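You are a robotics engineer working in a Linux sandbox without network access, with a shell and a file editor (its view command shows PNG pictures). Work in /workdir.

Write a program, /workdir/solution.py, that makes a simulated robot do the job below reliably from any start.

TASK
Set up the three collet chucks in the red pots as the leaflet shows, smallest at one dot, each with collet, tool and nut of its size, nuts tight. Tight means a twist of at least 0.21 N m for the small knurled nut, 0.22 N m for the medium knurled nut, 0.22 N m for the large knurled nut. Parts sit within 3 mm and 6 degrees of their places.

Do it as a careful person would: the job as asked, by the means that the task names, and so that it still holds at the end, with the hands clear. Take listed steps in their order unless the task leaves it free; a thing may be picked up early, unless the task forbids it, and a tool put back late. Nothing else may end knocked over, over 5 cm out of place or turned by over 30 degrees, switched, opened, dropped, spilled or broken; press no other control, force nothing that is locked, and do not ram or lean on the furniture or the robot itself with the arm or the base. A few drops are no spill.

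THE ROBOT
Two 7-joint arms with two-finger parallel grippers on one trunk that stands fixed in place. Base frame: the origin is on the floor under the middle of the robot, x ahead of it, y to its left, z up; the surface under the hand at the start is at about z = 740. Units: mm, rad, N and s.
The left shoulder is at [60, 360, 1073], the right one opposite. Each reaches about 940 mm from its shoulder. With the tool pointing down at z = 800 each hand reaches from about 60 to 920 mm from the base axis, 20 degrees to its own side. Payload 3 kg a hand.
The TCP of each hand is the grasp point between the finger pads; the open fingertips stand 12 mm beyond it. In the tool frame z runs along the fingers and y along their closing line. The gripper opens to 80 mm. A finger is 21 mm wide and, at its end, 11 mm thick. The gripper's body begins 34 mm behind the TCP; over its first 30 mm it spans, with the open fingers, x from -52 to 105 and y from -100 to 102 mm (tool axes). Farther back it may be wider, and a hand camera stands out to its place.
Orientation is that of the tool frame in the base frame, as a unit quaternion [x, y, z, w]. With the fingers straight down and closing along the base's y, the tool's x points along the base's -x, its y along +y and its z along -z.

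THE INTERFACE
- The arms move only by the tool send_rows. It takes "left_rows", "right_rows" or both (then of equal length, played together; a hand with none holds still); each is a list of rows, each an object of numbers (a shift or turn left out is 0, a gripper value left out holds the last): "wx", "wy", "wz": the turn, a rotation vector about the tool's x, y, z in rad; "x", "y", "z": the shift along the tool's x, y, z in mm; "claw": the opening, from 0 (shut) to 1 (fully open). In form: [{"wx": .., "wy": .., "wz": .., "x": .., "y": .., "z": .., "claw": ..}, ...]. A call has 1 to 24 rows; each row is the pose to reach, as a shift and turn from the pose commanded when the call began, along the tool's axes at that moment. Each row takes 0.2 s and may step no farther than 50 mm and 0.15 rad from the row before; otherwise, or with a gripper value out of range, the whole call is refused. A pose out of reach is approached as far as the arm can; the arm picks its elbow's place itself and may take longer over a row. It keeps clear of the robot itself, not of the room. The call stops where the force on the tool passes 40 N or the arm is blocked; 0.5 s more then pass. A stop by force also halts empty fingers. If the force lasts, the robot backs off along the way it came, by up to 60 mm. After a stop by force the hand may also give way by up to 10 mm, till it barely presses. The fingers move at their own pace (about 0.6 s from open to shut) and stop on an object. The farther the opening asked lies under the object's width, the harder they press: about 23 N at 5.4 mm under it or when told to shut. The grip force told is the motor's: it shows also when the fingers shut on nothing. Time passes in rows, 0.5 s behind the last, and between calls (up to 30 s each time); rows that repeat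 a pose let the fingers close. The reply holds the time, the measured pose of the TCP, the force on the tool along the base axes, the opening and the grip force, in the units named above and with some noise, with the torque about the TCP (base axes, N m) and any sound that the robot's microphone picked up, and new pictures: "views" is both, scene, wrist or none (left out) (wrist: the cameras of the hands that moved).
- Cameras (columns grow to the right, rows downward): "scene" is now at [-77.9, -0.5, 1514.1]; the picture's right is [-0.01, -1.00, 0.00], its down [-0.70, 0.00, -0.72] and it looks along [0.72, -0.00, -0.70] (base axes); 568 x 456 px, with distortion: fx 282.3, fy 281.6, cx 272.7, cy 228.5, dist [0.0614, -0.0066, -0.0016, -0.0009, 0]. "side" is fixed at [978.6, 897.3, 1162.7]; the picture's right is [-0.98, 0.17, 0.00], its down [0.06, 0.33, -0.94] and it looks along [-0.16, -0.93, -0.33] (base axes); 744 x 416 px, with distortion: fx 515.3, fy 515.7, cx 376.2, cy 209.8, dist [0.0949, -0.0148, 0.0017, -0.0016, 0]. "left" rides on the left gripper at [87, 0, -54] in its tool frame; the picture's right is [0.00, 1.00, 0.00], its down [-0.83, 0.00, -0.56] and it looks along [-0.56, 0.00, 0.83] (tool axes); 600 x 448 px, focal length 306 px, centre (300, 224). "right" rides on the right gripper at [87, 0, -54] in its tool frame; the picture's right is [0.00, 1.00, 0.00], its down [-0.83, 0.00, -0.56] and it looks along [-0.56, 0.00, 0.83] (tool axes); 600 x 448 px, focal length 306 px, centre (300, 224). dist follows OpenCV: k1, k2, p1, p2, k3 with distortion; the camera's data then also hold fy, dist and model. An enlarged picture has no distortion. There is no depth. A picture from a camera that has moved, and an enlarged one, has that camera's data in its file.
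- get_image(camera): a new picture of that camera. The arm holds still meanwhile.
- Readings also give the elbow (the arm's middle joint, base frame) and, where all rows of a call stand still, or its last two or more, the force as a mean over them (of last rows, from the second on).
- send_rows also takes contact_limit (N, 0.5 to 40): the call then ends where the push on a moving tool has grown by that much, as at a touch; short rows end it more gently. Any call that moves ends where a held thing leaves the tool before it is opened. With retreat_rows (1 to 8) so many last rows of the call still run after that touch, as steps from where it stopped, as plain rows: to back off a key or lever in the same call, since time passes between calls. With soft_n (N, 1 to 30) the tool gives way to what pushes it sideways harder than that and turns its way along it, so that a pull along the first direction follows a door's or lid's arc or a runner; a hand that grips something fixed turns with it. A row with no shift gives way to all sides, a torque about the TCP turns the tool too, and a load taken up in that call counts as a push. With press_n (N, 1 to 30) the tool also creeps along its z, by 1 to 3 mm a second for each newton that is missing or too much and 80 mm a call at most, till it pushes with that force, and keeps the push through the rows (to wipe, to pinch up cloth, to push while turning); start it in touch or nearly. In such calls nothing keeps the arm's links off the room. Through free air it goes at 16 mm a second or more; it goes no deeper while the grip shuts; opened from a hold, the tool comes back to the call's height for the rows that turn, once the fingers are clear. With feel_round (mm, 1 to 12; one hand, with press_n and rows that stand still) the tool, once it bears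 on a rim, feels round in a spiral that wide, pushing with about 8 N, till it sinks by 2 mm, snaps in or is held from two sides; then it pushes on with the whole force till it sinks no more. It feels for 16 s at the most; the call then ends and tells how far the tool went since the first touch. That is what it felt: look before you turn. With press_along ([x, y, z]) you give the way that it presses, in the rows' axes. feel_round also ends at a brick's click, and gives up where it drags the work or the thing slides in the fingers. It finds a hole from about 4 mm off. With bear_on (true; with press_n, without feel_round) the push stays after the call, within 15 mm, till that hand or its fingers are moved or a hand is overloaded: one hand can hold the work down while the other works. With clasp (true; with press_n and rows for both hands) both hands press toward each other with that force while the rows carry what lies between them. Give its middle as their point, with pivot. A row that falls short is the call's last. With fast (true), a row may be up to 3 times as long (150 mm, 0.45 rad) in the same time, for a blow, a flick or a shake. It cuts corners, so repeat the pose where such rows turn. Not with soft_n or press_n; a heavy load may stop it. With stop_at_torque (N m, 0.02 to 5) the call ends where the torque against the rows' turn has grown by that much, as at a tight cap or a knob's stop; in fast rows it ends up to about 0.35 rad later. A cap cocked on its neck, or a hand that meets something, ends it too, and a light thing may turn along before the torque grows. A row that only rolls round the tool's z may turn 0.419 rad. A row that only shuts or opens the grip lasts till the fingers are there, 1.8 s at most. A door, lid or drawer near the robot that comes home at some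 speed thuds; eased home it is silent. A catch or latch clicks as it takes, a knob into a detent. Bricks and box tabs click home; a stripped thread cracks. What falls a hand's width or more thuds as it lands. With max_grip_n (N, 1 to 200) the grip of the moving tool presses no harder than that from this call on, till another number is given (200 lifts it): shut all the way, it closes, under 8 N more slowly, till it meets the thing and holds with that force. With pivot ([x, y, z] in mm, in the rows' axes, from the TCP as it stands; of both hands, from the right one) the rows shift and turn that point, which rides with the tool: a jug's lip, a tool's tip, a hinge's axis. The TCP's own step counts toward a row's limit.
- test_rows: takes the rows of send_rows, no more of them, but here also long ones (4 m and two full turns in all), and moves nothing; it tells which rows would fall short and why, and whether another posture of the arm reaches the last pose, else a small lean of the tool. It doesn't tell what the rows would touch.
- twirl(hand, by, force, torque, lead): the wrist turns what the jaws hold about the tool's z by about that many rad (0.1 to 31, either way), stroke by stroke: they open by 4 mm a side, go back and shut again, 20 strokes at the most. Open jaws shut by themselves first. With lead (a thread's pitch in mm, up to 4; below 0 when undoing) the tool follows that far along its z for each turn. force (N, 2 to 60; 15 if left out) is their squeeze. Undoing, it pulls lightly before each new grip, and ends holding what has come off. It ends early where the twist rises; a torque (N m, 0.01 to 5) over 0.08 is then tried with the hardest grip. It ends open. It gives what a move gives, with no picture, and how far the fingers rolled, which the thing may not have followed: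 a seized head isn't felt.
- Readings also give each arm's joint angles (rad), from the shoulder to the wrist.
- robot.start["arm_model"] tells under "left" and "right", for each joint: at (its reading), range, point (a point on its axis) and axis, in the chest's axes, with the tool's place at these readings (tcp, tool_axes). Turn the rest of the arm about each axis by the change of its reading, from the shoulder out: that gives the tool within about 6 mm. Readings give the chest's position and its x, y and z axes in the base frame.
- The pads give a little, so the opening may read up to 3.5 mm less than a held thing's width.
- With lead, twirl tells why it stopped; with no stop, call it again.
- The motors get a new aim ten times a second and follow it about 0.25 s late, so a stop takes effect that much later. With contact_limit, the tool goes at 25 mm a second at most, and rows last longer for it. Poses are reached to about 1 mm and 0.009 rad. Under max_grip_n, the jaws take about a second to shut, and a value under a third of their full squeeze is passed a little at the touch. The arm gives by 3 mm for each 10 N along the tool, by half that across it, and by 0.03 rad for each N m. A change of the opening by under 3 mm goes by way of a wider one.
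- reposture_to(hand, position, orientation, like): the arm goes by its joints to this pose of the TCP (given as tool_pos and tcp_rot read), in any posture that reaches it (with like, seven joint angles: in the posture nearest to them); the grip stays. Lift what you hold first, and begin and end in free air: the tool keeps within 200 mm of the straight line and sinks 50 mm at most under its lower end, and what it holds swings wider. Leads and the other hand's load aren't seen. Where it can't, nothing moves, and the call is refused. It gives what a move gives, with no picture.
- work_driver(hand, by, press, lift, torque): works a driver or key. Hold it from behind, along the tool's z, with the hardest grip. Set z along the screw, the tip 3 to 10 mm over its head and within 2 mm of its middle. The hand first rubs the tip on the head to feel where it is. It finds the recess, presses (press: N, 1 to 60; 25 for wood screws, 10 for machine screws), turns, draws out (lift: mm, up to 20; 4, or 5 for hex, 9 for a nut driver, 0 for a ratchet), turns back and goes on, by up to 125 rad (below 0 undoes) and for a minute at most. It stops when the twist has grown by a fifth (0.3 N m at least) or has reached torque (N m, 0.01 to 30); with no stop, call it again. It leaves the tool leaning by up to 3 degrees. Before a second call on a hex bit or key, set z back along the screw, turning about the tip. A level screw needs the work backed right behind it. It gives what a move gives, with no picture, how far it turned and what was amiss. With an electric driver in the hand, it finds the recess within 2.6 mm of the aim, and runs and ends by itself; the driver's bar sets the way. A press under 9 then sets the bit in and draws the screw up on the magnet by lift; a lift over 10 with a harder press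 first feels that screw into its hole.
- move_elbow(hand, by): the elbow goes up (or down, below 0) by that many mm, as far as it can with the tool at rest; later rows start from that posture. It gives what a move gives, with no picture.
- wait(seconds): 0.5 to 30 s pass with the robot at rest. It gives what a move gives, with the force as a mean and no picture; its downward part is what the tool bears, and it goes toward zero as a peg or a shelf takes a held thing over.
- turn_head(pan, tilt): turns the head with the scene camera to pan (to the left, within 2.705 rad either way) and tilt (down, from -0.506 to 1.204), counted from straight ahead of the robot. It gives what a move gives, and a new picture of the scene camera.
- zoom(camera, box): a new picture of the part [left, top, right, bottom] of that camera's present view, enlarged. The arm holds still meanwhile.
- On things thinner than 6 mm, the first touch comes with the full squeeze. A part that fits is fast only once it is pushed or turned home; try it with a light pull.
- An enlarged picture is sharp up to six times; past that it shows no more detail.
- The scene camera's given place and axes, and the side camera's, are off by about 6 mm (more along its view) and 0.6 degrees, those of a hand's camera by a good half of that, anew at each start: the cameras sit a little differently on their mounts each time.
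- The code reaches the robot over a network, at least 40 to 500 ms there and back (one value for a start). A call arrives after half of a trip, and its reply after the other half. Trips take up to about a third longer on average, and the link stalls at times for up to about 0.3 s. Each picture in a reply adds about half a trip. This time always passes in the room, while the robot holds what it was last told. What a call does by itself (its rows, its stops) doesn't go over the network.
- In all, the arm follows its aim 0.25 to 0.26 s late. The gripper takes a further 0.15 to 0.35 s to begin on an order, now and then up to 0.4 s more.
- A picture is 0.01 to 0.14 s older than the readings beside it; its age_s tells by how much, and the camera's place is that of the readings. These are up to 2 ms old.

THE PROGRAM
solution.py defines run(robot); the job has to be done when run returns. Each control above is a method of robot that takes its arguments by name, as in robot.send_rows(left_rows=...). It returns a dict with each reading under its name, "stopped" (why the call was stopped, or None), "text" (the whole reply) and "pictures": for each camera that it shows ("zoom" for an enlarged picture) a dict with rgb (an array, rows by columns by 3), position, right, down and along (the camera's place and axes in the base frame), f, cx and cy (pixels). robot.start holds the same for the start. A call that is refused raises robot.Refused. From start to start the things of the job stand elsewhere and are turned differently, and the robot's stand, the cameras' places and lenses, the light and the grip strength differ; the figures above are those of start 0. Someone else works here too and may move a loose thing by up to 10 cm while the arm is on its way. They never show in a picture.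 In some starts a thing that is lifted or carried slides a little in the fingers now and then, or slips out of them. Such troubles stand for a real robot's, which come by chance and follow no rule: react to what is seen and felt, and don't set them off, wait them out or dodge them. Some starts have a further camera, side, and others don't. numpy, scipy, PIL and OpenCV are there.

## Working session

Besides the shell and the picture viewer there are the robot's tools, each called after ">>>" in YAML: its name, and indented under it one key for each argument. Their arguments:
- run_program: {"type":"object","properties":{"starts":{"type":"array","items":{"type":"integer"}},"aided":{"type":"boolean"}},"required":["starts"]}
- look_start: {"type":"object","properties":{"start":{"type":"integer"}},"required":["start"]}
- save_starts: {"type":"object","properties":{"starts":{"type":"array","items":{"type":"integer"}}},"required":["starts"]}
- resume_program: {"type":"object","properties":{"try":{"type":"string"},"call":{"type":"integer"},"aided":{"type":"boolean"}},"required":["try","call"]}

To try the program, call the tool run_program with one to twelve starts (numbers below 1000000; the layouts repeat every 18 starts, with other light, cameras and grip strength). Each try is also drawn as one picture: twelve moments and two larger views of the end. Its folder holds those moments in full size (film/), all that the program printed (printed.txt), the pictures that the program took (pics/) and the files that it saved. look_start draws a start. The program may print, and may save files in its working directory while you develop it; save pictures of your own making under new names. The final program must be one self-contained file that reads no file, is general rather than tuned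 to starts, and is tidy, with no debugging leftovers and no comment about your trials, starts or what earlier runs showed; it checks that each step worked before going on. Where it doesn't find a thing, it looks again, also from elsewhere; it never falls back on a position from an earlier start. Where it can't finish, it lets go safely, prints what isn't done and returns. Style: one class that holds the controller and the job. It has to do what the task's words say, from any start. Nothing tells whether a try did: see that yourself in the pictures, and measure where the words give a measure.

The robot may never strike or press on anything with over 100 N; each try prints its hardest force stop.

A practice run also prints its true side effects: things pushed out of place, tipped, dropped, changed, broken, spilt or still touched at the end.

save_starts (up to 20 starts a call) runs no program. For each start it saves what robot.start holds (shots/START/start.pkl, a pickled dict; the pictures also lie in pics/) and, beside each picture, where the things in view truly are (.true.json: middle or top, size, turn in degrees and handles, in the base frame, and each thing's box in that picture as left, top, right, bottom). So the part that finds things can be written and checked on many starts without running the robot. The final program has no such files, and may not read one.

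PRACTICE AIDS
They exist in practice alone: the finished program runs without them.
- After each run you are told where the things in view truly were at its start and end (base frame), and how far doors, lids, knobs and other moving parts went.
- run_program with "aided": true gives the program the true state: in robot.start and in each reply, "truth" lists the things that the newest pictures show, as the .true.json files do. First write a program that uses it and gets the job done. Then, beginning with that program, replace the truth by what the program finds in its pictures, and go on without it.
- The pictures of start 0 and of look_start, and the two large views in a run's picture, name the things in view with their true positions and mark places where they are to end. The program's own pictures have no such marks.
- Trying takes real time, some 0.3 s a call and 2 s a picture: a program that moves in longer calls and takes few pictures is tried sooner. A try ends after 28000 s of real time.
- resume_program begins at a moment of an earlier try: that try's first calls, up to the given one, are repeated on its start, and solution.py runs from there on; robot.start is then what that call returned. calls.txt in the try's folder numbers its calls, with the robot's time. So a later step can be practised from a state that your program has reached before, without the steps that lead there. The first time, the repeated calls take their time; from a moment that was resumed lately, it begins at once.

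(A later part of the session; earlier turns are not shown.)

```bash
cd /workdir; cat src/d_parts.py
```

```text
    # ---------------------------------------------------------------- finding parts

    @staticmethod
    def cells(points):
        cell = np.round((points[..., :2] - CORNER) / CELL).astype(int)
        return np.clip(cell[..., 1], 0, GRID[0] - 1), np.clip(cell[..., 0], 0, GRID[1] - 1)

    @staticmethod
    def middle(part, pose=None):
        pose = pose or part.pose
        return pose.foot + pose.axis * (np.mean(FLANGE) if part.kind == 'chuck' else part.shape.length / 2)

    @staticmethod
    def lying_tilt(part):
        """The tilt at which a part lies on a level surface."""
        (r, z), tilts = part.shape.skin.T, np.radians(np.arange(70, 90.1, .5))[:, None]
        return tilts[(np.cos(tilts) * (part.shape.length * .45 - z) + np.sin(tilts) * r).max(1).argmin(), 0]

    def rest_pose(self, part, place, height, tilt=0., azimuth=0.):
        """The pose with the part's middle over a place and its lowest point at a height."""
        r, z = part.shape.skin.T
        pose = Record(foot=np.zeros(3), axis=tilted(tilt, azimuth))
        pose.foot = np.r_[place[:2] - self.middle(part, pose)[:2],
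                          TABLE + height - (z * np.cos(tilt) - r * np.sin(tilt)).min()]
        return pose

    def scan(self, views, part, poses, spread, step):
        """Slides each pose over the table to where it meets the most edges; the best come first."""
        steps = np.arange(-spread, spread + .1, step)
        shifts, tried = np.array([(x, y, 0) for x in steps for y in steps]), []
        for pose in poses:
            found, total = self.support(views, lambda view: self.outline(view, part.shape, pose), shifts)
            merit = found - .15 * total
            tried.append(Record(foot=pose.foot + shifts[merit.argmax()], axis=pose.axis, merit=merit.max()))
        return sorted(tried, key=lambda pose: -pose.merit)

    def settle(self, stages, part, pose, rests=True):
        """Polishes a pose from coarse views to fine; one that rests leaves its rest only if that fits much better."""
        level, free = np.diag([4, 4, 4, .1, .1, .1])[[0, 1, 5]], pose
        for views in stages:
            pose = self.polish(views, part.shape, pose, level, (1.6, 1.))
            free = self.polish(views, part.shape, free, np.diag([4, 4, 4, .1, .1, .1]), (1.6, 1.))
        moved = np.linalg.norm(free.axis - pose.axis) > .04 or abs(free.foot[2] - pose.foot[2]) > 1.5
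        pose = free if free.match > pose.match + (.04 if rests else 0) and (moved or not rests) else pose
        if part.kind == 'tool' and pose.axis[2] < .8:
            # A straight edge of a fixture fits a lying tool too, but goes on beyond its ends.
            found, total = self.support(stages[-1], lambda view: self.outline(view, part.shape, pose),
                                        pose.axis * part.shape.length * np.array([[-.6], [.6]]))
            ends = np.clip(2.5 * (1 - (found / total).max() / max(pose.match, .01)), 0, 1)
            pose.match, pose.merit = pose.match * ends, pose.merit - abs(pose.merit) * (1 - ends)
        return pose

    def identify(self, stages, parts, place, lengthwise=None):
        """For each of some parts of one kind, its best pose near a place; lengthwise is a hint at its azimuth."""
        kind, found = parts[0].kind, []
        height, tilts = float(self.heights[self.cells(place)]), (0, np.pi)[:1 + (kind in ('collet', 'nut'))]
        in_pot = np.linalg.norm(self.pots - place, axis=1).min() < 12
        in_rack = kind in RACKS and np.linalg.norm(self.holes[kind] - place, axis=1).min() < 8
        for part in parts:
            heights = [RACKS[kind].floor if in_rack else height]
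            if in_pot:
                heights = SEAT_TOP[kind] - part.shape.length + np.array([-6, -3, 0, 3, 7, 12, 18])
            poses = [self.rest_pose(part, place, h, tilt) for h in heights for tilt in tilts]
            found.append([self.settle(stages[1:], part, pose, not in_pot)
                          for pose in self.scan(stages[1], part, poses, 2 if in_pot else 10, .8)[:2]])
        standing = max(pose.match for poses in found for pose in poses) > PLAIN and lengthwise is None
        if not standing and not (kind == 'tool' and (in_rack or in_pot)):
            part, azimuths = parts[len(parts) // 2], np.radians(np.arange(0, 360, 4 if kind == 'tool' else 8))
            if lengthwise is not None:
                azimuths = azimuths[abs(wrap(azimuths - lengthwise, np.pi)) < .25]
            poses = [self.rest_pose(part, place, height, self.lying_tilt(part) - raised, azimuth)
                     for raised in (0, .25, .5, .75)[:4 if kind == 'chuck' else 2] for azimuth in azimuths]
            rough = [(self.middle(part, pose), np.arccos(pose.axis[2]), np.arctan2(pose.axis[1], pose.axis[0]))
                     for pose in self.scan(stages[0], part, poses, 18, 1.8)[:4]]
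            for middle, tilt, azimuth in rough + [(*rough[0][:2], rough[0][2] + np.pi)]:
                for other, poses in zip(parts, found):
                    pose = self.rest_pose(other, middle, height,
                                          tilt + self.lying_tilt(other) - self.lying_tilt(part), azimuth)
                    poses.append(self.settle(stages, other, self.scan(stages[0], other, [pose], 5, 1)[0]))
        return [max(poses, key=lambda pose: pose.merit) for poses in found]

    def find_slots(self, views, part, pose):
        """The azimuth of the slots in the flange of a standing chuck: where their edges show and the rims do not."""
        half, steps = SLOT_HALF_WIDTH, (np.arange(6)[:, None] + .5) / 6
        mouth, arc = np.sqrt(FLANGE_RADIUS ** 2 - half ** 2), np.linspace(-.28, .28, 6)
        corners = np.array([(mouth, -half, 0), (SLOT_FLOOR, -half, 0), (SLOT_FLOOR, half, 0), (mouth, half, 0)])
        lines = [(a + UP * z, b + UP * z) for z in FLANGE for a, b in zip(corners, corners[1:])]
        lines += [(corner + UP * FLANGE[0], corner + UP * FLANGE[1]) for corner in corners[::3]]
        notch = np.vstack([a + (b - a) * steps for a, b in lines]), np.repeat([(b - a) / 6 for a, b in lines], 6, 0)
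        rims = (np.vstack([FLANGE_RADIUS * heading(arc) + UP * z for z in np.add(FLANGE, (.6, -.7))]),
                2.7 * np.tile(heading(arc + np.pi / 2), (2, 1)))
        upright = turn(np.cross(UP, pose.axis))

        def found(azimuth, points, tangents):
            def draw(view):
                eye = (view.eye - pose.foot) @ frame
                top = points * (1, 1, 0) + UP * np.maximum(points[:, 2:], FLANGE[1])
                seen = self.unhidden(part.shape, top, eye) & ((points[:, 2] > FLANGE[1] - 1) | (eye[0] > abs(eye[1])))
                return pose.foot + points[seen] @ frame.T, tangents[seen] @ frame.T

            length = 0
            for frame in (upright @ turn(UP * azimuth), upright @ turn(UP * (azimuth + np.pi))):
                on_edges, total = self.support(views, draw)
                length += on_edges[0] - .15 * total[0]
            return length

        azimuths = np.radians(np.arange(0, 180, 1.5))
        score = np.array([found(azimuth, *notch) - found(azimuth, *rims) for azimuth in azimuths])
        near = azimuths[score.argmax()] + np.radians(np.arange(-3, 3.1, .25))
        return near[np.convolve([found(azimuth, *notch) for azimuth in near], np.hanning(9), 'same').argmax()]

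    def snap(self, hand, box=None):
        """A picture from a hand at rest, whole or enlarged, its camera placed by the reading of the TCP."""
        self.call('wait', seconds=.5)
        reply = self.call('zoom', camera=hand, box=box) if box else self.call('get_image', camera=hand)
        picture = dict(reply['pictures']['zoom' if box else hand])
        axes = np.stack([picture[key] for key in ('right', 'down', 'along')], 1)
        picture['position'] = self.tool(hand)[0] + axes @ (CAMERA_AT @ CAMERA_AXES)
        return picture

    def survey(self):
        """Wide pictures of the table from both hands."""
        views = []
        for hand in HANDS:
            self.go(hand, self.stance(hand) + RISE * max(PARK[2] - self.stance(hand)[2], 0))
        for hand, side in HANDS.items():
            for x, y, yaw, lean in SURVEY:
                pose = yaw * side, np.radians(lean)
                self.travel(hand, np.r_[(x, y * side, SURVEY_HEIGHT) - attitude(*pose) @ CAMERA_AT, pose], gap=80)
                views.append(self.view(hand, self.snap(hand)))
        self.paint(views)
        return views

    def spot(self, kind, place, height, lengthwise=None):
        part = self.parts[kind, 1]
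        return Record(kind=kind, place=place, lengthwise=lengthwise, shape=part.shape,
                      pose=self.rest_pose(part, place, height))

    def find_spots(self, views):
        """Notes where the colours say that parts may be, the likeliest of each kind first."""
        free = (cv2.erode(self.bench.astype(np.uint8), np.ones((15, 15), np.uint8)) > 0) & ~self.leaflet
        table = free & (self.ground == 0)
        seeds = [('chuck', self.peaks(self.vote(views, 'dark', 26) * table, 18, .3)),
                 ('chuck', self.peaks(self.vote(views, 'dark', 62) * free, 20, .45)),
                 ('collet', self.peaks(self.vote(views, 'gold', 16) * free, 7, .35)),
                 ('tool', self.holes['tool']),
                 ('nut', self.peaks(self.vote(views, 'dark', 14) * table, 13, .5))]
        self.spots = []
        self.chart()
        spots = []
        for kind, places in seeds:
            for place in places:
                floor = RACKS[kind].floor if kind in RACKS and self.ground[self.cells(place)] > PLATE[2] else 0
                spot = self.spot(kind, place, floor)
                fits = [(self.scan(views, part, [self.rest_pose(part, place, floor)], 4.5, 1.5)[0], part.shape)
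                        for part in self.parts.values() if part.kind == kind]
                spot.pose, spot.shape = max(fits, key=lambda fit: fit[0].merit)
                spots.append(spot)
        standing = [spot for spot in spots if spot.pose.merit > 0]
        spots = sorted(standing, key=lambda spot: -spot.pose.merit) + [
            spot for spot in spots if all(np.linalg.norm(spot.place - other.place) > 20 for other in standing)]
        self.spots = [spot for spot in spots if not self.explained(spot)]
        self.chart()

    def new_spots(self, views, kind):
        """The places, other than those of known parts, where something has come since the first survey."""
        votes = np.max([self.vote(views, 'new', height) * (abs(self.ground + 8 - height) < 9)
                        for height in (5, 14, 20, 38, 64)], 0) * self.bench
        joined = cv2.morphologyEx((votes > .42).astype(np.uint8), cv2.MORPH_CLOSE, np.ones((3, 3), np.uint8))
        count, labels = cv2.connectedComponents(joined)
        weights, spots = np.bincount(labels.ravel(), votes.ravel(), count) * (np.arange(count) > 0), []
        for label in np.argsort(-weights)[:min((weights > 8).sum(), 4)]:
            points = CORNER + CELL * np.argwhere(labels == label)[:, ::-1]
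            spread, axes = np.linalg.eigh(np.cov(points.T))
            slender = kind == 'tool' and spread[1] > 5 * spread[0]
            spots.append(self.spot(kind, points.mean(0), np.median(self.ground[labels == label]),
                                   np.arctan2(axes[1, 1], axes[0, 1]) if slender else None))
        return spots

    def explained(self, spot):
        """Whether a known part stands or lies at a spot, other than a seated one that may carry what is sought."""
        for part in self.parts.values():
            if part.pose and not (part.done and part.kind != spot.kind):
                offset, axis = spot.place - part.pose.foot[:2], part.pose.axis[:2]
                along = np.clip(offset @ axis / max(axis @ axis, 1e-6), 0, part.shape.length)
                if np.linalg.norm(offset - along * axis) < part.shape.radius + 3:
                    return True
        return False

    def vantage(self, spot, slant, hands=HANDS, unlike=(), distances=(190., 270.)):
        """A hand and a stance from which its camera sees a spot at a slant, best from a new direction."""
        yaw, lean, distance = (a.ravel() for a in np.meshgrid(YAWS, (0, .3, -.25), distances))
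        eyes = spot + distance[:, None] * tilted(slant, yaw + np.pi)
        ring = spot + 12 * heading(YAWS[::3])
        cost = abs(lean) * 2 + (distance - distances[0]) / 60 + sum(1 + np.cos(yaw - other) for other in unlike)
        cost += 6 * (1 - np.array([self.in_sight(ring, eye).mean() for eye in eyes]))
        cost[abs(slant + lean - CAMERA_PITCH + .16) > .32] = np.inf
        choices = []
        for hand in hands:
            stances = np.c_[eyes - attitude(yaw, lean) @ CAMERA_AT, yaw, lean]
            total = cost + self.strain(hand, stances)
            away = abs(stances - self.stance(hand))
            total += away[:, 3] * .5 + np.linalg.norm(away[:, :3], axis=1) / 400 + self.parked(hand)
            total[self.headroom(hand, stances, 80., WIDE) < 0] = np.inf
            choices += [(total[i], hand, stances[i]) for i in np.flatnonzero(np.isfinite(total))]
        for _, hand, stance in sorted(choices, key=lambda choice: choice[0])[:8]:
            if self.reachable(hand, stance):
                return hand, stance
        raise Trouble('no place to look from')

    def shoot(self, hand, spot, extent):
        """An enlarged picture round a spot, as views from coarse to fine."""
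        place, axes = self.tool(hand)
        *across, depth = ((spot - place) @ axes - CAMERA_AT) @ CAMERA_AXES
        pixel = np.array(across) * CAMERA_FOCAL / depth + PICTURE / 2
        half = PICTURE / 2 * np.clip(extent * CAMERA_FOCAL / depth / (PICTURE[1] / 2), 1 / 6, 1)
        pixel = np.clip(pixel, half, PICTURE - half)
        picture = self.snap(hand, [round(v) for v in (*pixel - half, *pixel + half)])
        return [self.view(hand, picture, self.state[f'{hand}_finger_gap'], max(picture['f'] / depth / density, 1))
                for density in (.8, 1.6, 3.4)]

    def inspect(self, spot, parts, lengthwise=None):
        """Looks closely at a spot from two sides, and gives the shots and the best pose there for each part."""
        self.chart(parts[0] if len(parts) == 1 else None)
        shots, yaws = [], []
        for slant in (.7, .25):
            hand, stance = self.vantage(spot, slant, unlike=yaws)
            self.travel(hand, stance, gap=80)
            shots.append(self.shoot(hand, spot, parts[-1].shape.length * .55 + 22))
            yaws.append(stance[3])
        return shots, self.identify(list(zip(*shots)), parts, spot[:2], lengthwise)

    def calibrate(self):
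        """Surveys the table, sets the cameras right and finds the fixtures."""
        views = self.first_survey = self.survey()
        self.match_features(views)
        self.find_pots(views)
        self.refine_mounts(views)
        self.find_fixtures(views)
        self.find_spots(views)
        close = []
        for hand in reversed(HANDS):
            yaws = []
            for slant in (.7, .25, .7, .25):
                hand, stance = self.vantage(np.r_[self.pots[1], TABLE + POT_TOP + 15], slant, [hand], yaws)
                self.travel(hand, stance)
                close.append(self.shoot(hand, np.r_[self.pots[1], TABLE + POT_TOP / 2], 115)[-1])
                yaws.append(stance[3])
        self.refine_mounts(views + close)
        self.read_dots(close)

    def accept(self, part, pose, shots):
        part.pose, part.first, pose.slots = pose, part.first or pose, None
        if part.kind == 'chuck' and pose.axis[2] > .99:
            pose.slots = self.find_slots([shot[-1] for shot in shots], part, pose)

    def try_spots(self, kind, spots):
        """Inspects spots until all parts of a kind are known, sharing the sizes out among what is seen."""
        parts = [part for part in self.parts.values() if part.kind == kind and not part.done]
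        known, sightings, worth, shares = [part.pose for part in parts], [], [], []
        for spot in spots:
            if all(part.pose for part in parts) or self.explained(spot):
                continue
            try:
                sightings.append(self.inspect(np.r_[spot.place, self.middle(parts[0], spot.pose)[2]], parts, spot.lengthwise))
            except Trouble as trouble:
                print(f'{trouble}; looking at the next place')
                continue
            worth.append([pose.merit * (pose.match > (PLAIN if before else SEEN))
                          for pose, before in zip(sightings[-1][1], known)])
            shares = [(i, j) for i, j in zip(*linear_sum_assignment(worth, maximize=True)) if worth[i][j] > 0]
            for j, part in enumerate(parts):
                part.pose = next((sightings[i][1][j] for i, share in shares if share == j), known[j])
        for i, j in shares:
            self.accept(parts[j], sightings[i][1][j], sightings[i][0])
        self.spots = [spot for spot in self.spots if spot.kind != kind and not self.explained(spot)]

    def look_again(self, part):
        """Inspects a part where it is thought to be; it is lost if it is not seen there."""
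        shots, (pose,) = self.inspect(self.middle(part), [part])
        if pose.match > SEEN:
            self.accept(part, pose, shots)
        else:
            part.pose = None

    def search(self, kind):
        """Finds the lost parts of a kind, with a new survey if the noted spots do not hold them."""
        parts = [part for part in self.parts.values() if part.kind == kind]
        self.try_spots(kind, [spot for spot in self.spots if spot.kind == kind])
        if not all(part.pose for part in parts):
            views = self.survey()
            self.mark_changes(views)
            self.find_spots(views)
            pots = [self.spot(kind, self.pots[part.size], SEAT_TOP[kind] - part.shape.length)
                    for part in sorted(parts, key=lambda part: bool(part.pose))]
            self.try_spots(kind, self.new_spots(views, kind) + [spot for spot in self.spots if spot.kind == kind] + pots)
```

```bash
cd /workdir; cat src/e_move.py src/f_plan.py
```

```text
    # ---------------------------------------------------------------- moving

    def call(self, name, **arguments):
        try:
            reply = getattr(self.robot, name)(**arguments)
        except self.robot.Refused as refusal:
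            raise Trouble(f'{name} was refused: {refusal}') from refusal
        self.state.update({key: value for key, value in reply.items() if key.startswith(tuple(HANDS))})
        return reply

    def tool(self, hand):
        """The measured place and axes of a hand's TCP."""
        return (np.array(self.state[f'{hand}_tool_pos'], float),
                Rotation.from_quat(self.state[f'{hand}_tcp_rot']).as_matrix())

    def stance(self, hand):
        """The measured pose as x, y, z, yaw and lean, the yaw counted the way the wrist is wound."""
        place, axes = self.tool(hand)
        yaw = np.arctan2(-axes[0, 1], axes[1, 1])
        wound = self.bearing(hand, place) + HANDS[hand] * self.state[f'{hand}_joint angles'][6]
        return np.r_[place, wound + wrap(yaw - wound), np.arctan2(axes[2, 0], -axes[2, 2])]

    @staticmethod
    def bearing(hand, places):
        return np.arctan2(places[..., 1] - SHOULDER[1] * HANDS[hand], places[..., 0] - SHOULDER[0])

    def rows(self, hand, stances):
        place, axes = self.tool(hand)
        shifts = (stances[:, :3] - place) @ axes
        turns = Rotation.from_matrix(axes.T @ attitude(stances[:, 3], stances[:, 4])).as_rotvec()
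        for before, vector in zip(turns, turns[1:]):
            if np.linalg.norm(vector - before) > np.pi:
                vector -= 2 * np.pi * unit(vector)
        return [dict(zip(('x', 'y', 'z', 'wx', 'wy', 'wz'), map(float, row))) for row in np.c_[shifts, turns]]

    @staticmethod
    def spaced(corners, step, angle):
        """Stances along a line through corners, at most step and angle apart."""
        stances = []
        for a, b in zip(corners, corners[1:]):
            count = max(np.linalg.norm(b[:3] - a[:3]) / step, np.linalg.norm(b[3:] - a[3:]) / angle, 1)
            stances += list(np.linspace(a, b, int(np.ceil(count - 1e-6)) + 1)[1:])
        return np.array(stances)

    def follow(self, hand, *corners, step=42., gap=None, **options):
        """Moves through stances and gives the reason for a stop, if there was one."""
        stances = self.spaced([self.stance(hand), *corners], step, .125)
        for part in np.array_split(stances, np.ceil(len(stances) / 21)):
            lead_in = self.spaced([self.stance(hand), part[0]], step * 1.1, .1)
            if len(lead_in) > 4:
                return 'it fell behind'
            rows = self.rows(hand, np.vstack([lead_in, part[1:]]))
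            if gap is not None:
                rows[0]['claw'] = min(gap / 80, 1.)
            stopped = self.call('send_rows', **{f'{hand}_rows': rows}, **options)['stopped']
            if stopped:
                return stopped
        return None

    def go(self, hand, *corners, **options):
        """Moves through free air."""
        stopped = self.follow(hand, *corners, **options)
        if stopped or np.linalg.norm(self.tool(hand)[0] - corners[-1][:3]) > 12:
            raise Trouble(f'the {hand} hand did not get through: {stopped or "out of reach"}')

    def trim(self, hand, stance, tolerance=.3):
        """Takes out what error a move has left."""
        for _ in range(3):
            error = self.stance(hand) - stance
            if np.linalg.norm(error[:2]) < tolerance and np.linalg.norm(error[3:]) < .012:
                break
            self.go(hand, stance)

    def grip(self, hand, gap):
        self.call('send_rows', **{f'{hand}_rows': [{'claw': min(gap / 80, 1.)}]})
        return self.state[f'{hand}_finger_gap']

    def route(self, hand, start, goal, load=None):
        """Corners of a way that clears everything between two stances, and loose parts wherever they may be."""
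        loose = max((part.shape.length for part in self.parts.values() if not part.done and part.kind != 'tool'), default=0)
        line = np.vstack([start, self.spaced([start, goal], 20., .06)])
        needed = line[:, 2] - self.headroom(hand, line, 80., WIDE, load, loose)
        needed[[0, -1]] = np.maximum(needed[[0, -1]], line[[0, -1], 2])
        needed = np.maximum.reduce([needed, np.r_[needed[1:], 0], np.r_[0, needed[:-1]]])
        line[:, 2] = np.minimum(np.maximum.accumulate(needed), np.maximum.accumulate(needed[::-1])[::-1])
        return [*line[:-1:2], line[-1], goal]

    def make_way(self, hand):
        for other in HANDS:
            if other != hand and not self.parked(other):
                self.park(other)

    def travel(self, hand, goal, load=None, **options):
        self.make_way(hand)
        self.go(hand, *self.route(hand, self.stance(hand), goal, load), **options)

    @staticmethod
    def parking(hand):
        return np.r_[PARK * (1, HANDS[hand], 1), -.6 * HANDS[hand], 0]

    def parked(self, hand):
        return np.linalg.norm(self.stance(hand)[:3] - self.parking(hand)[:3]) < 30

    def park(self, hand):
        self.go(hand, *self.route(hand, self.stance(hand), self.parking(hand)))

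    def reachable(self, hand, *stances):
        """Whether the arm can get from where it is to each of these stances in turn, over the top."""
        self.make_way(hand)
        corners = [self.stance(hand)]
        for stance in stances:
            height = max(corners[-1][2], stance[2])
            corners += [np.r_[corners[-1][:2], height, corners[-1][3:]], np.r_[stance[:2], height, stance[3:]], stance]
        way = self.spaced(corners, 400., .9)
        return 'fall short' not in self.call('test_rows', **{f'{hand}_rows': self.rows(hand, way[:24])})['text']

    # ---------------------------------------------------------------- room for the arm

    def chart(self, part=None, counts=(True, True, True)):
        """Draws up the height maps: one of what may hide a part, and one each for the fingers, hand and arm.

        counts tells for which of the three the part itself is in the way.
        """
        def add(heights, things):
            heights = heights.copy()
            for thing in things:
                if thing and thing.pose:
                    points = placed(thing.shape.cloud, thing.pose)
                    np.maximum.at(heights, self.cells(points), (points[:, 2] - TABLE).astype(np.float32))
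            return heights

        self.heights = add(self.ground, [other for other in self.parts.values() if other is not part])
        rest = add(self.heights, self.spots)
        whole = add(rest, [part])
        self.layers, self.widened = [whole if count else rest for count in counts], {}

    def height_near(self, layer, radius, points):
        if (layer, radius) not in self.widened:
            disc = cv2.getStructuringElement(cv2.MORPH_ELLIPSE, (2 * round(radius / CELL) + 1,) * 2)
            self.widened[layer, radius] = cv2.dilate(self.layers[layer], disc)
        return TABLE + self.widened[layer, radius][self.cells(points)]

    @staticmethod
    def posture(hand, stances):
        """The wrist centre, forearm direction, wrist bend and wrist roll of an arm that has its elbow up."""
        axes, shoulder = attitude(stances[:, 3], stances[:, 4]), SHOULDER * (1, HANDS[hand], 1)
        z = axes[..., 2]
        flange = stances[:, :3] - WRIST_BACK * z
        wrist = flange - WRIST_ASIDE * unit((flange - shoulder) * (1, 1, 0))
        for _ in range(3):
            ray = wrist - shoulder
            span, level = np.linalg.norm(ray, axis=1), unit(ray * (1, 1, 0))
            corner = np.arccos(np.clip((span ** 2 + FOREARM ** 2 - UPPER_ARM ** 2) / (2 * span * FOREARM), -1, 1))
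            pitch = (np.arcsin(unit(ray)[:, 2]) - corner - FOREARM_KINK)[:, None]
            forearm = level * np.cos(pitch) + UP * np.sin(pitch)
            bend = np.arccos((forearm * z).sum(1))
            aside = unit(forearm - z * np.cos(bend)[:, None])
            wrist = flange - WRIST_ASIDE * aside
        roll = HANDS[hand] * np.arctan2(-(aside * axes[..., 1]).sum(1), -(aside * axes[..., 0]).sum(1))
        middle = np.mean(ROLL_RANGE)
        return Record(wrist=wrist, flange=flange, forearm=forearm, bend=bend, roll=middle + wrap(roll - middle),
                      span=np.linalg.norm(wrist - shoulder, axis=1),
                      flipped=((UP * np.cos(pitch) - level * np.sin(pitch)) * z).sum(1) > 0)

    def strain(self, hand, stances):
        """How awkward each stance is for the arm (infinite if out of reach); winds the yaws the wrist's way."""
        arm = self.posture(hand, stances)
        wound = self.bearing(hand, stances) + HANDS[hand] * arm.roll
        stances[:, 3] = wound + wrap(stances[:, 3] - wound)
        play = np.minimum(arm.roll - ROLL_RANGE[0], ROLL_RANGE[1] - arm.roll)
        strain = (np.maximum(arm.span - 660, 0) / 40) ** 2 + np.maximum(.6 - play, 0) * 2 + \
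            np.maximum(.7 - arm.bend, 0) * 3 + 3 * arm.flipped
        return np.where((arm.span < 712) & (arm.span > 230) & (play > .12) & (arm.bend > .25), strain, np.inf)

    def headroom(self, hand, stances, gap, margins, load=None, least=0.):
        """How far each stance could sink before the fingers, hand, load or arm come too near anything."""
        axes, arm = attitude(stances[:, 3], stances[:, 4]), self.posture(hand, stances)
        finger = self.finger + (0, gap / 2, 0)
        body = self.body if load is None else np.vstack([self.body, load])
        joints = [arm.flange + axes[..., 2] * 40, arm.flange - axes[..., 2] * 30, (arm.flange + arm.wrist) / 2,
                  *(arm.wrist - arm.forearm * along for along in range(0, 300, 60))]
        clouds = [stances[:, None, :3] + points @ axes.transpose(0, 2, 1)
                  for points in (np.vstack([finger, finger * (1, -1, 1)]), body)]
        clouds.append(np.concatenate([joint[:, None] + self.bowl for joint in joints], 1))
        return np.min([(cloud[..., 2] - above - np.maximum(self.height_near(layer, aside, cloud), TABLE + least)).min(1)
                       for layer, (cloud, (aside, above)) in enumerate(zip(clouds, margins))], 0)

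    # ---------------------------------------------------------------- choosing grasps

    def seat(self, part):
        """The pose in which a part is to be let go: on the axis of the part or pot that takes it."""
        place = self.pots[part.size]
        if part.kind != 'chuck':
            below = self.parts['collet' if part.kind == 'tool' else 'chuck', part.size]
            place = (below.pose.foot + below.pose.axis * below.shape.length)[:2]
        return Record(foot=np.r_[place, TABLE + SEAT_TOP[part.kind] - part.shape.length], axis=UP,
                      slots=self.row + np.pi / 2 if part.kind == 'chuck' else None)

    def options(self, part, pose, leeway=None, keyed=False):
        """The ways to hold a part at a pose, as lists of (cost, stance, gap), by the hold that they make.

        The hand may stay higher by leeway; without one, by as much as leaves the part between the pads.
        A keyed hold also fixes where the chuck's slots are in the hand.
        """
        tilt, azimuth = np.arccos(np.clip(pose.axis[2], -1, 1)), np.arctan2(pose.axis[1], pose.axis[0])
        if np.sin(tilt) < .12:
            ways = [(yaw + (pose.slots if keyed else 0), np.pi * (tilt > 1), i % 12 if keyed else None)
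                    for i, yaw in enumerate(YAWS)]
        else:
            ways = [(azimuth, tilt, None), (azimuth + np.pi, -tilt, None)]
        found = {}
        for hand, (number, (height, width, least, most)) in itertools.product(HANDS, enumerate(part.grips)):
            holds = [(slant, key, yaw, wrap(np.radians(slant) + tipped)) for yaw, tipped, key in ways
                     for slant in range(-175, 181, 5) if least <= abs(slant) <= most]
            holds = [hold for hold in holds if -.9 < hold[3] < 1.25]
            if not holds:
                continue
            yaw, lean = np.array([hold[2:] for hold in holds]).T
            stances = np.c_[pose.foot + pose.axis * height - PAD_AHEAD * attitude(yaw, lean)[..., 2], yaw, lean]
            costs = self.strain(hand, stances) + 2 * abs(lean) + .4 * number
            limit = np.full(len(holds), leeway) if leeway else (
                PAD_HALF * (np.cos(lean) + abs(np.sin(lean))) - 2.5 if np.sin(tilt) > .5 else
                np.full(len(holds), 2. + 6 * number))
            usable, gaps = np.flatnonzero(np.isfinite(costs)), np.full(len(holds), width + 8)
            if len(usable):
                rise = np.maximum(-self.headroom(hand, stances[usable], width + 8, CLOSE), 0)
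                stances[usable, 2] += rise
                costs[usable] += .2 * rise + 1.2
                usable = usable[rise <= limit[usable]]
            if len(usable):
                roomy = usable[self.headroom(hand, stances[usable], width + 16, ROOMY) > -.01]
                costs[roomy] -= 1.2
                gaps[roomy] += 8
            for i in usable:
                found.setdefault((hand, number, *holds[i][:2]), []).append((costs[i], stances[i], gaps[i]))
        return found

    def clearings(self):
        """Free places on the table, well away from everything and in reach of both arms if possible."""
        room = cv2.distanceTransform((self.bench & (self.layers[0] == 0)).astype(np.uint8), cv2.DIST_L2, 5) * CELL
        far = np.maximum(*[np.hypot(*self.local(Record(at=SHOULDER[:2] * (1, side), yaw=0))) for side in (1, -1)])
        worth = (np.minimum(room, 110) - .25 * np.maximum(far - 640, 0) + 100) * (room > 45)
        places = []
        for _ in range(3):
            places.append(CORNER + CELL * np.array(cv2.minMaxLoc(worth)[3]))
            worth[np.hypot(*self.local(Record(at=places[-1], yaw=0))) < 110] = 0
        return places

    def layovers(self, part):
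        """Poses on the table from which a part can be gripped anew, each with the ways to put it so and to take it."""
        lying, stops = self.lying_tilt(part), []
        for place in self.clearings():
            rests = [[(lying + extra, azimuth) for extra in (0, -.3, .3, .45)] for azimuth in YAWS[::2]]
            if part.kind in ('collet', 'nut'):
                rests.append([(0, 0)])
            for rest in rests:
                poses = [self.rest_pose(part, place, 0, *way) for way in rest]
                puts = [(pose, self.options(part, pose, 6.), 4 * abs(way[0] - rest[0][0]))
                        for pose, way in zip(poses, rest)]
                stops.append(Record(puts=puts, takes=self.options(part, poses[0]), onward=np.inf))
        return stops

    @staticmethod
    def cheapest(takes, puts):
        """The least cost of a move by one of some holds to one of some targets."""
        return min((min(way[0] for way in takes[hold]) + min(way[0] for way in ways[hold]) + extra
                    for _, ways, extra in puts for hold in ways if hold in takes), default=np.inf)

    def plan(self, part):
        """The next move of a part: straight to its seat if that is easy, else by way of the table."""
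        seat, keyed = self.seat(part), part.kind == 'chuck' and part.pose.slots is not None
        self.chart(part, (False, True, True))
        takes = {**self.options(part, part.pose), **(self.options(part, part.pose, keyed=True) if keyed else {})}
        self.chart(part, (False, False, False))
        finals = [(seat, self.options(part, seat, EARLY[part.kind], seat.slots is not None), 0)]
        if part.kind == 'chuck' and not (keyed and self.at_pot(part)):
            on_keys = Record(foot=seat.foot + UP * KEY_HEIGHT, axis=UP)
            finals.append((on_keys, self.options(part, on_keys, EARLY[part.kind]), MOVE_COST))
        puts = finals
        if self.cheapest(takes, finals) > MOVE_COST + 3:
            stops = self.layovers(part)
            for _ in range(2):
                for stop in stops:
                    stop.onward = self.cheapest(stop.takes, puts) + MOVE_COST
                puts = finals + [(pose, ways, extra + stop.onward) for stop in stops if np.isfinite(stop.onward)
                                 for pose, ways, extra in stop.puts]
        moves = []
        for target, ways, extra in puts:
            for hold in ways.keys() & takes.keys():
                now, idle = self.stance(hold[0]), .5 * self.parked(hold[0])
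                moves += [Record(hand=hold[0], grip=part.grips[hold[1]], target=target, take=take, put=put,
                                 open=opening, release=release,
                                 cost=first + second + extra + idle + .1 * (abs(take[3] - now[3]) + abs(put[3] - take[3])))
                          for first, take, opening in takes[hold] for second, put, release in ways[hold]]
        for move in sorted(moves, key=lambda move: move.cost)[:25]:
            if self.reachable(move.hand, move.take, move.put + RISE * 50, move.put):
                return move
        raise Trouble(f'no way was found to grip the {part.name}')

    def at_pot(self, part, pose=None):
        return np.linalg.norm(self.middle(part, pose)[:2] - self.pots[part.size]) < 8
```

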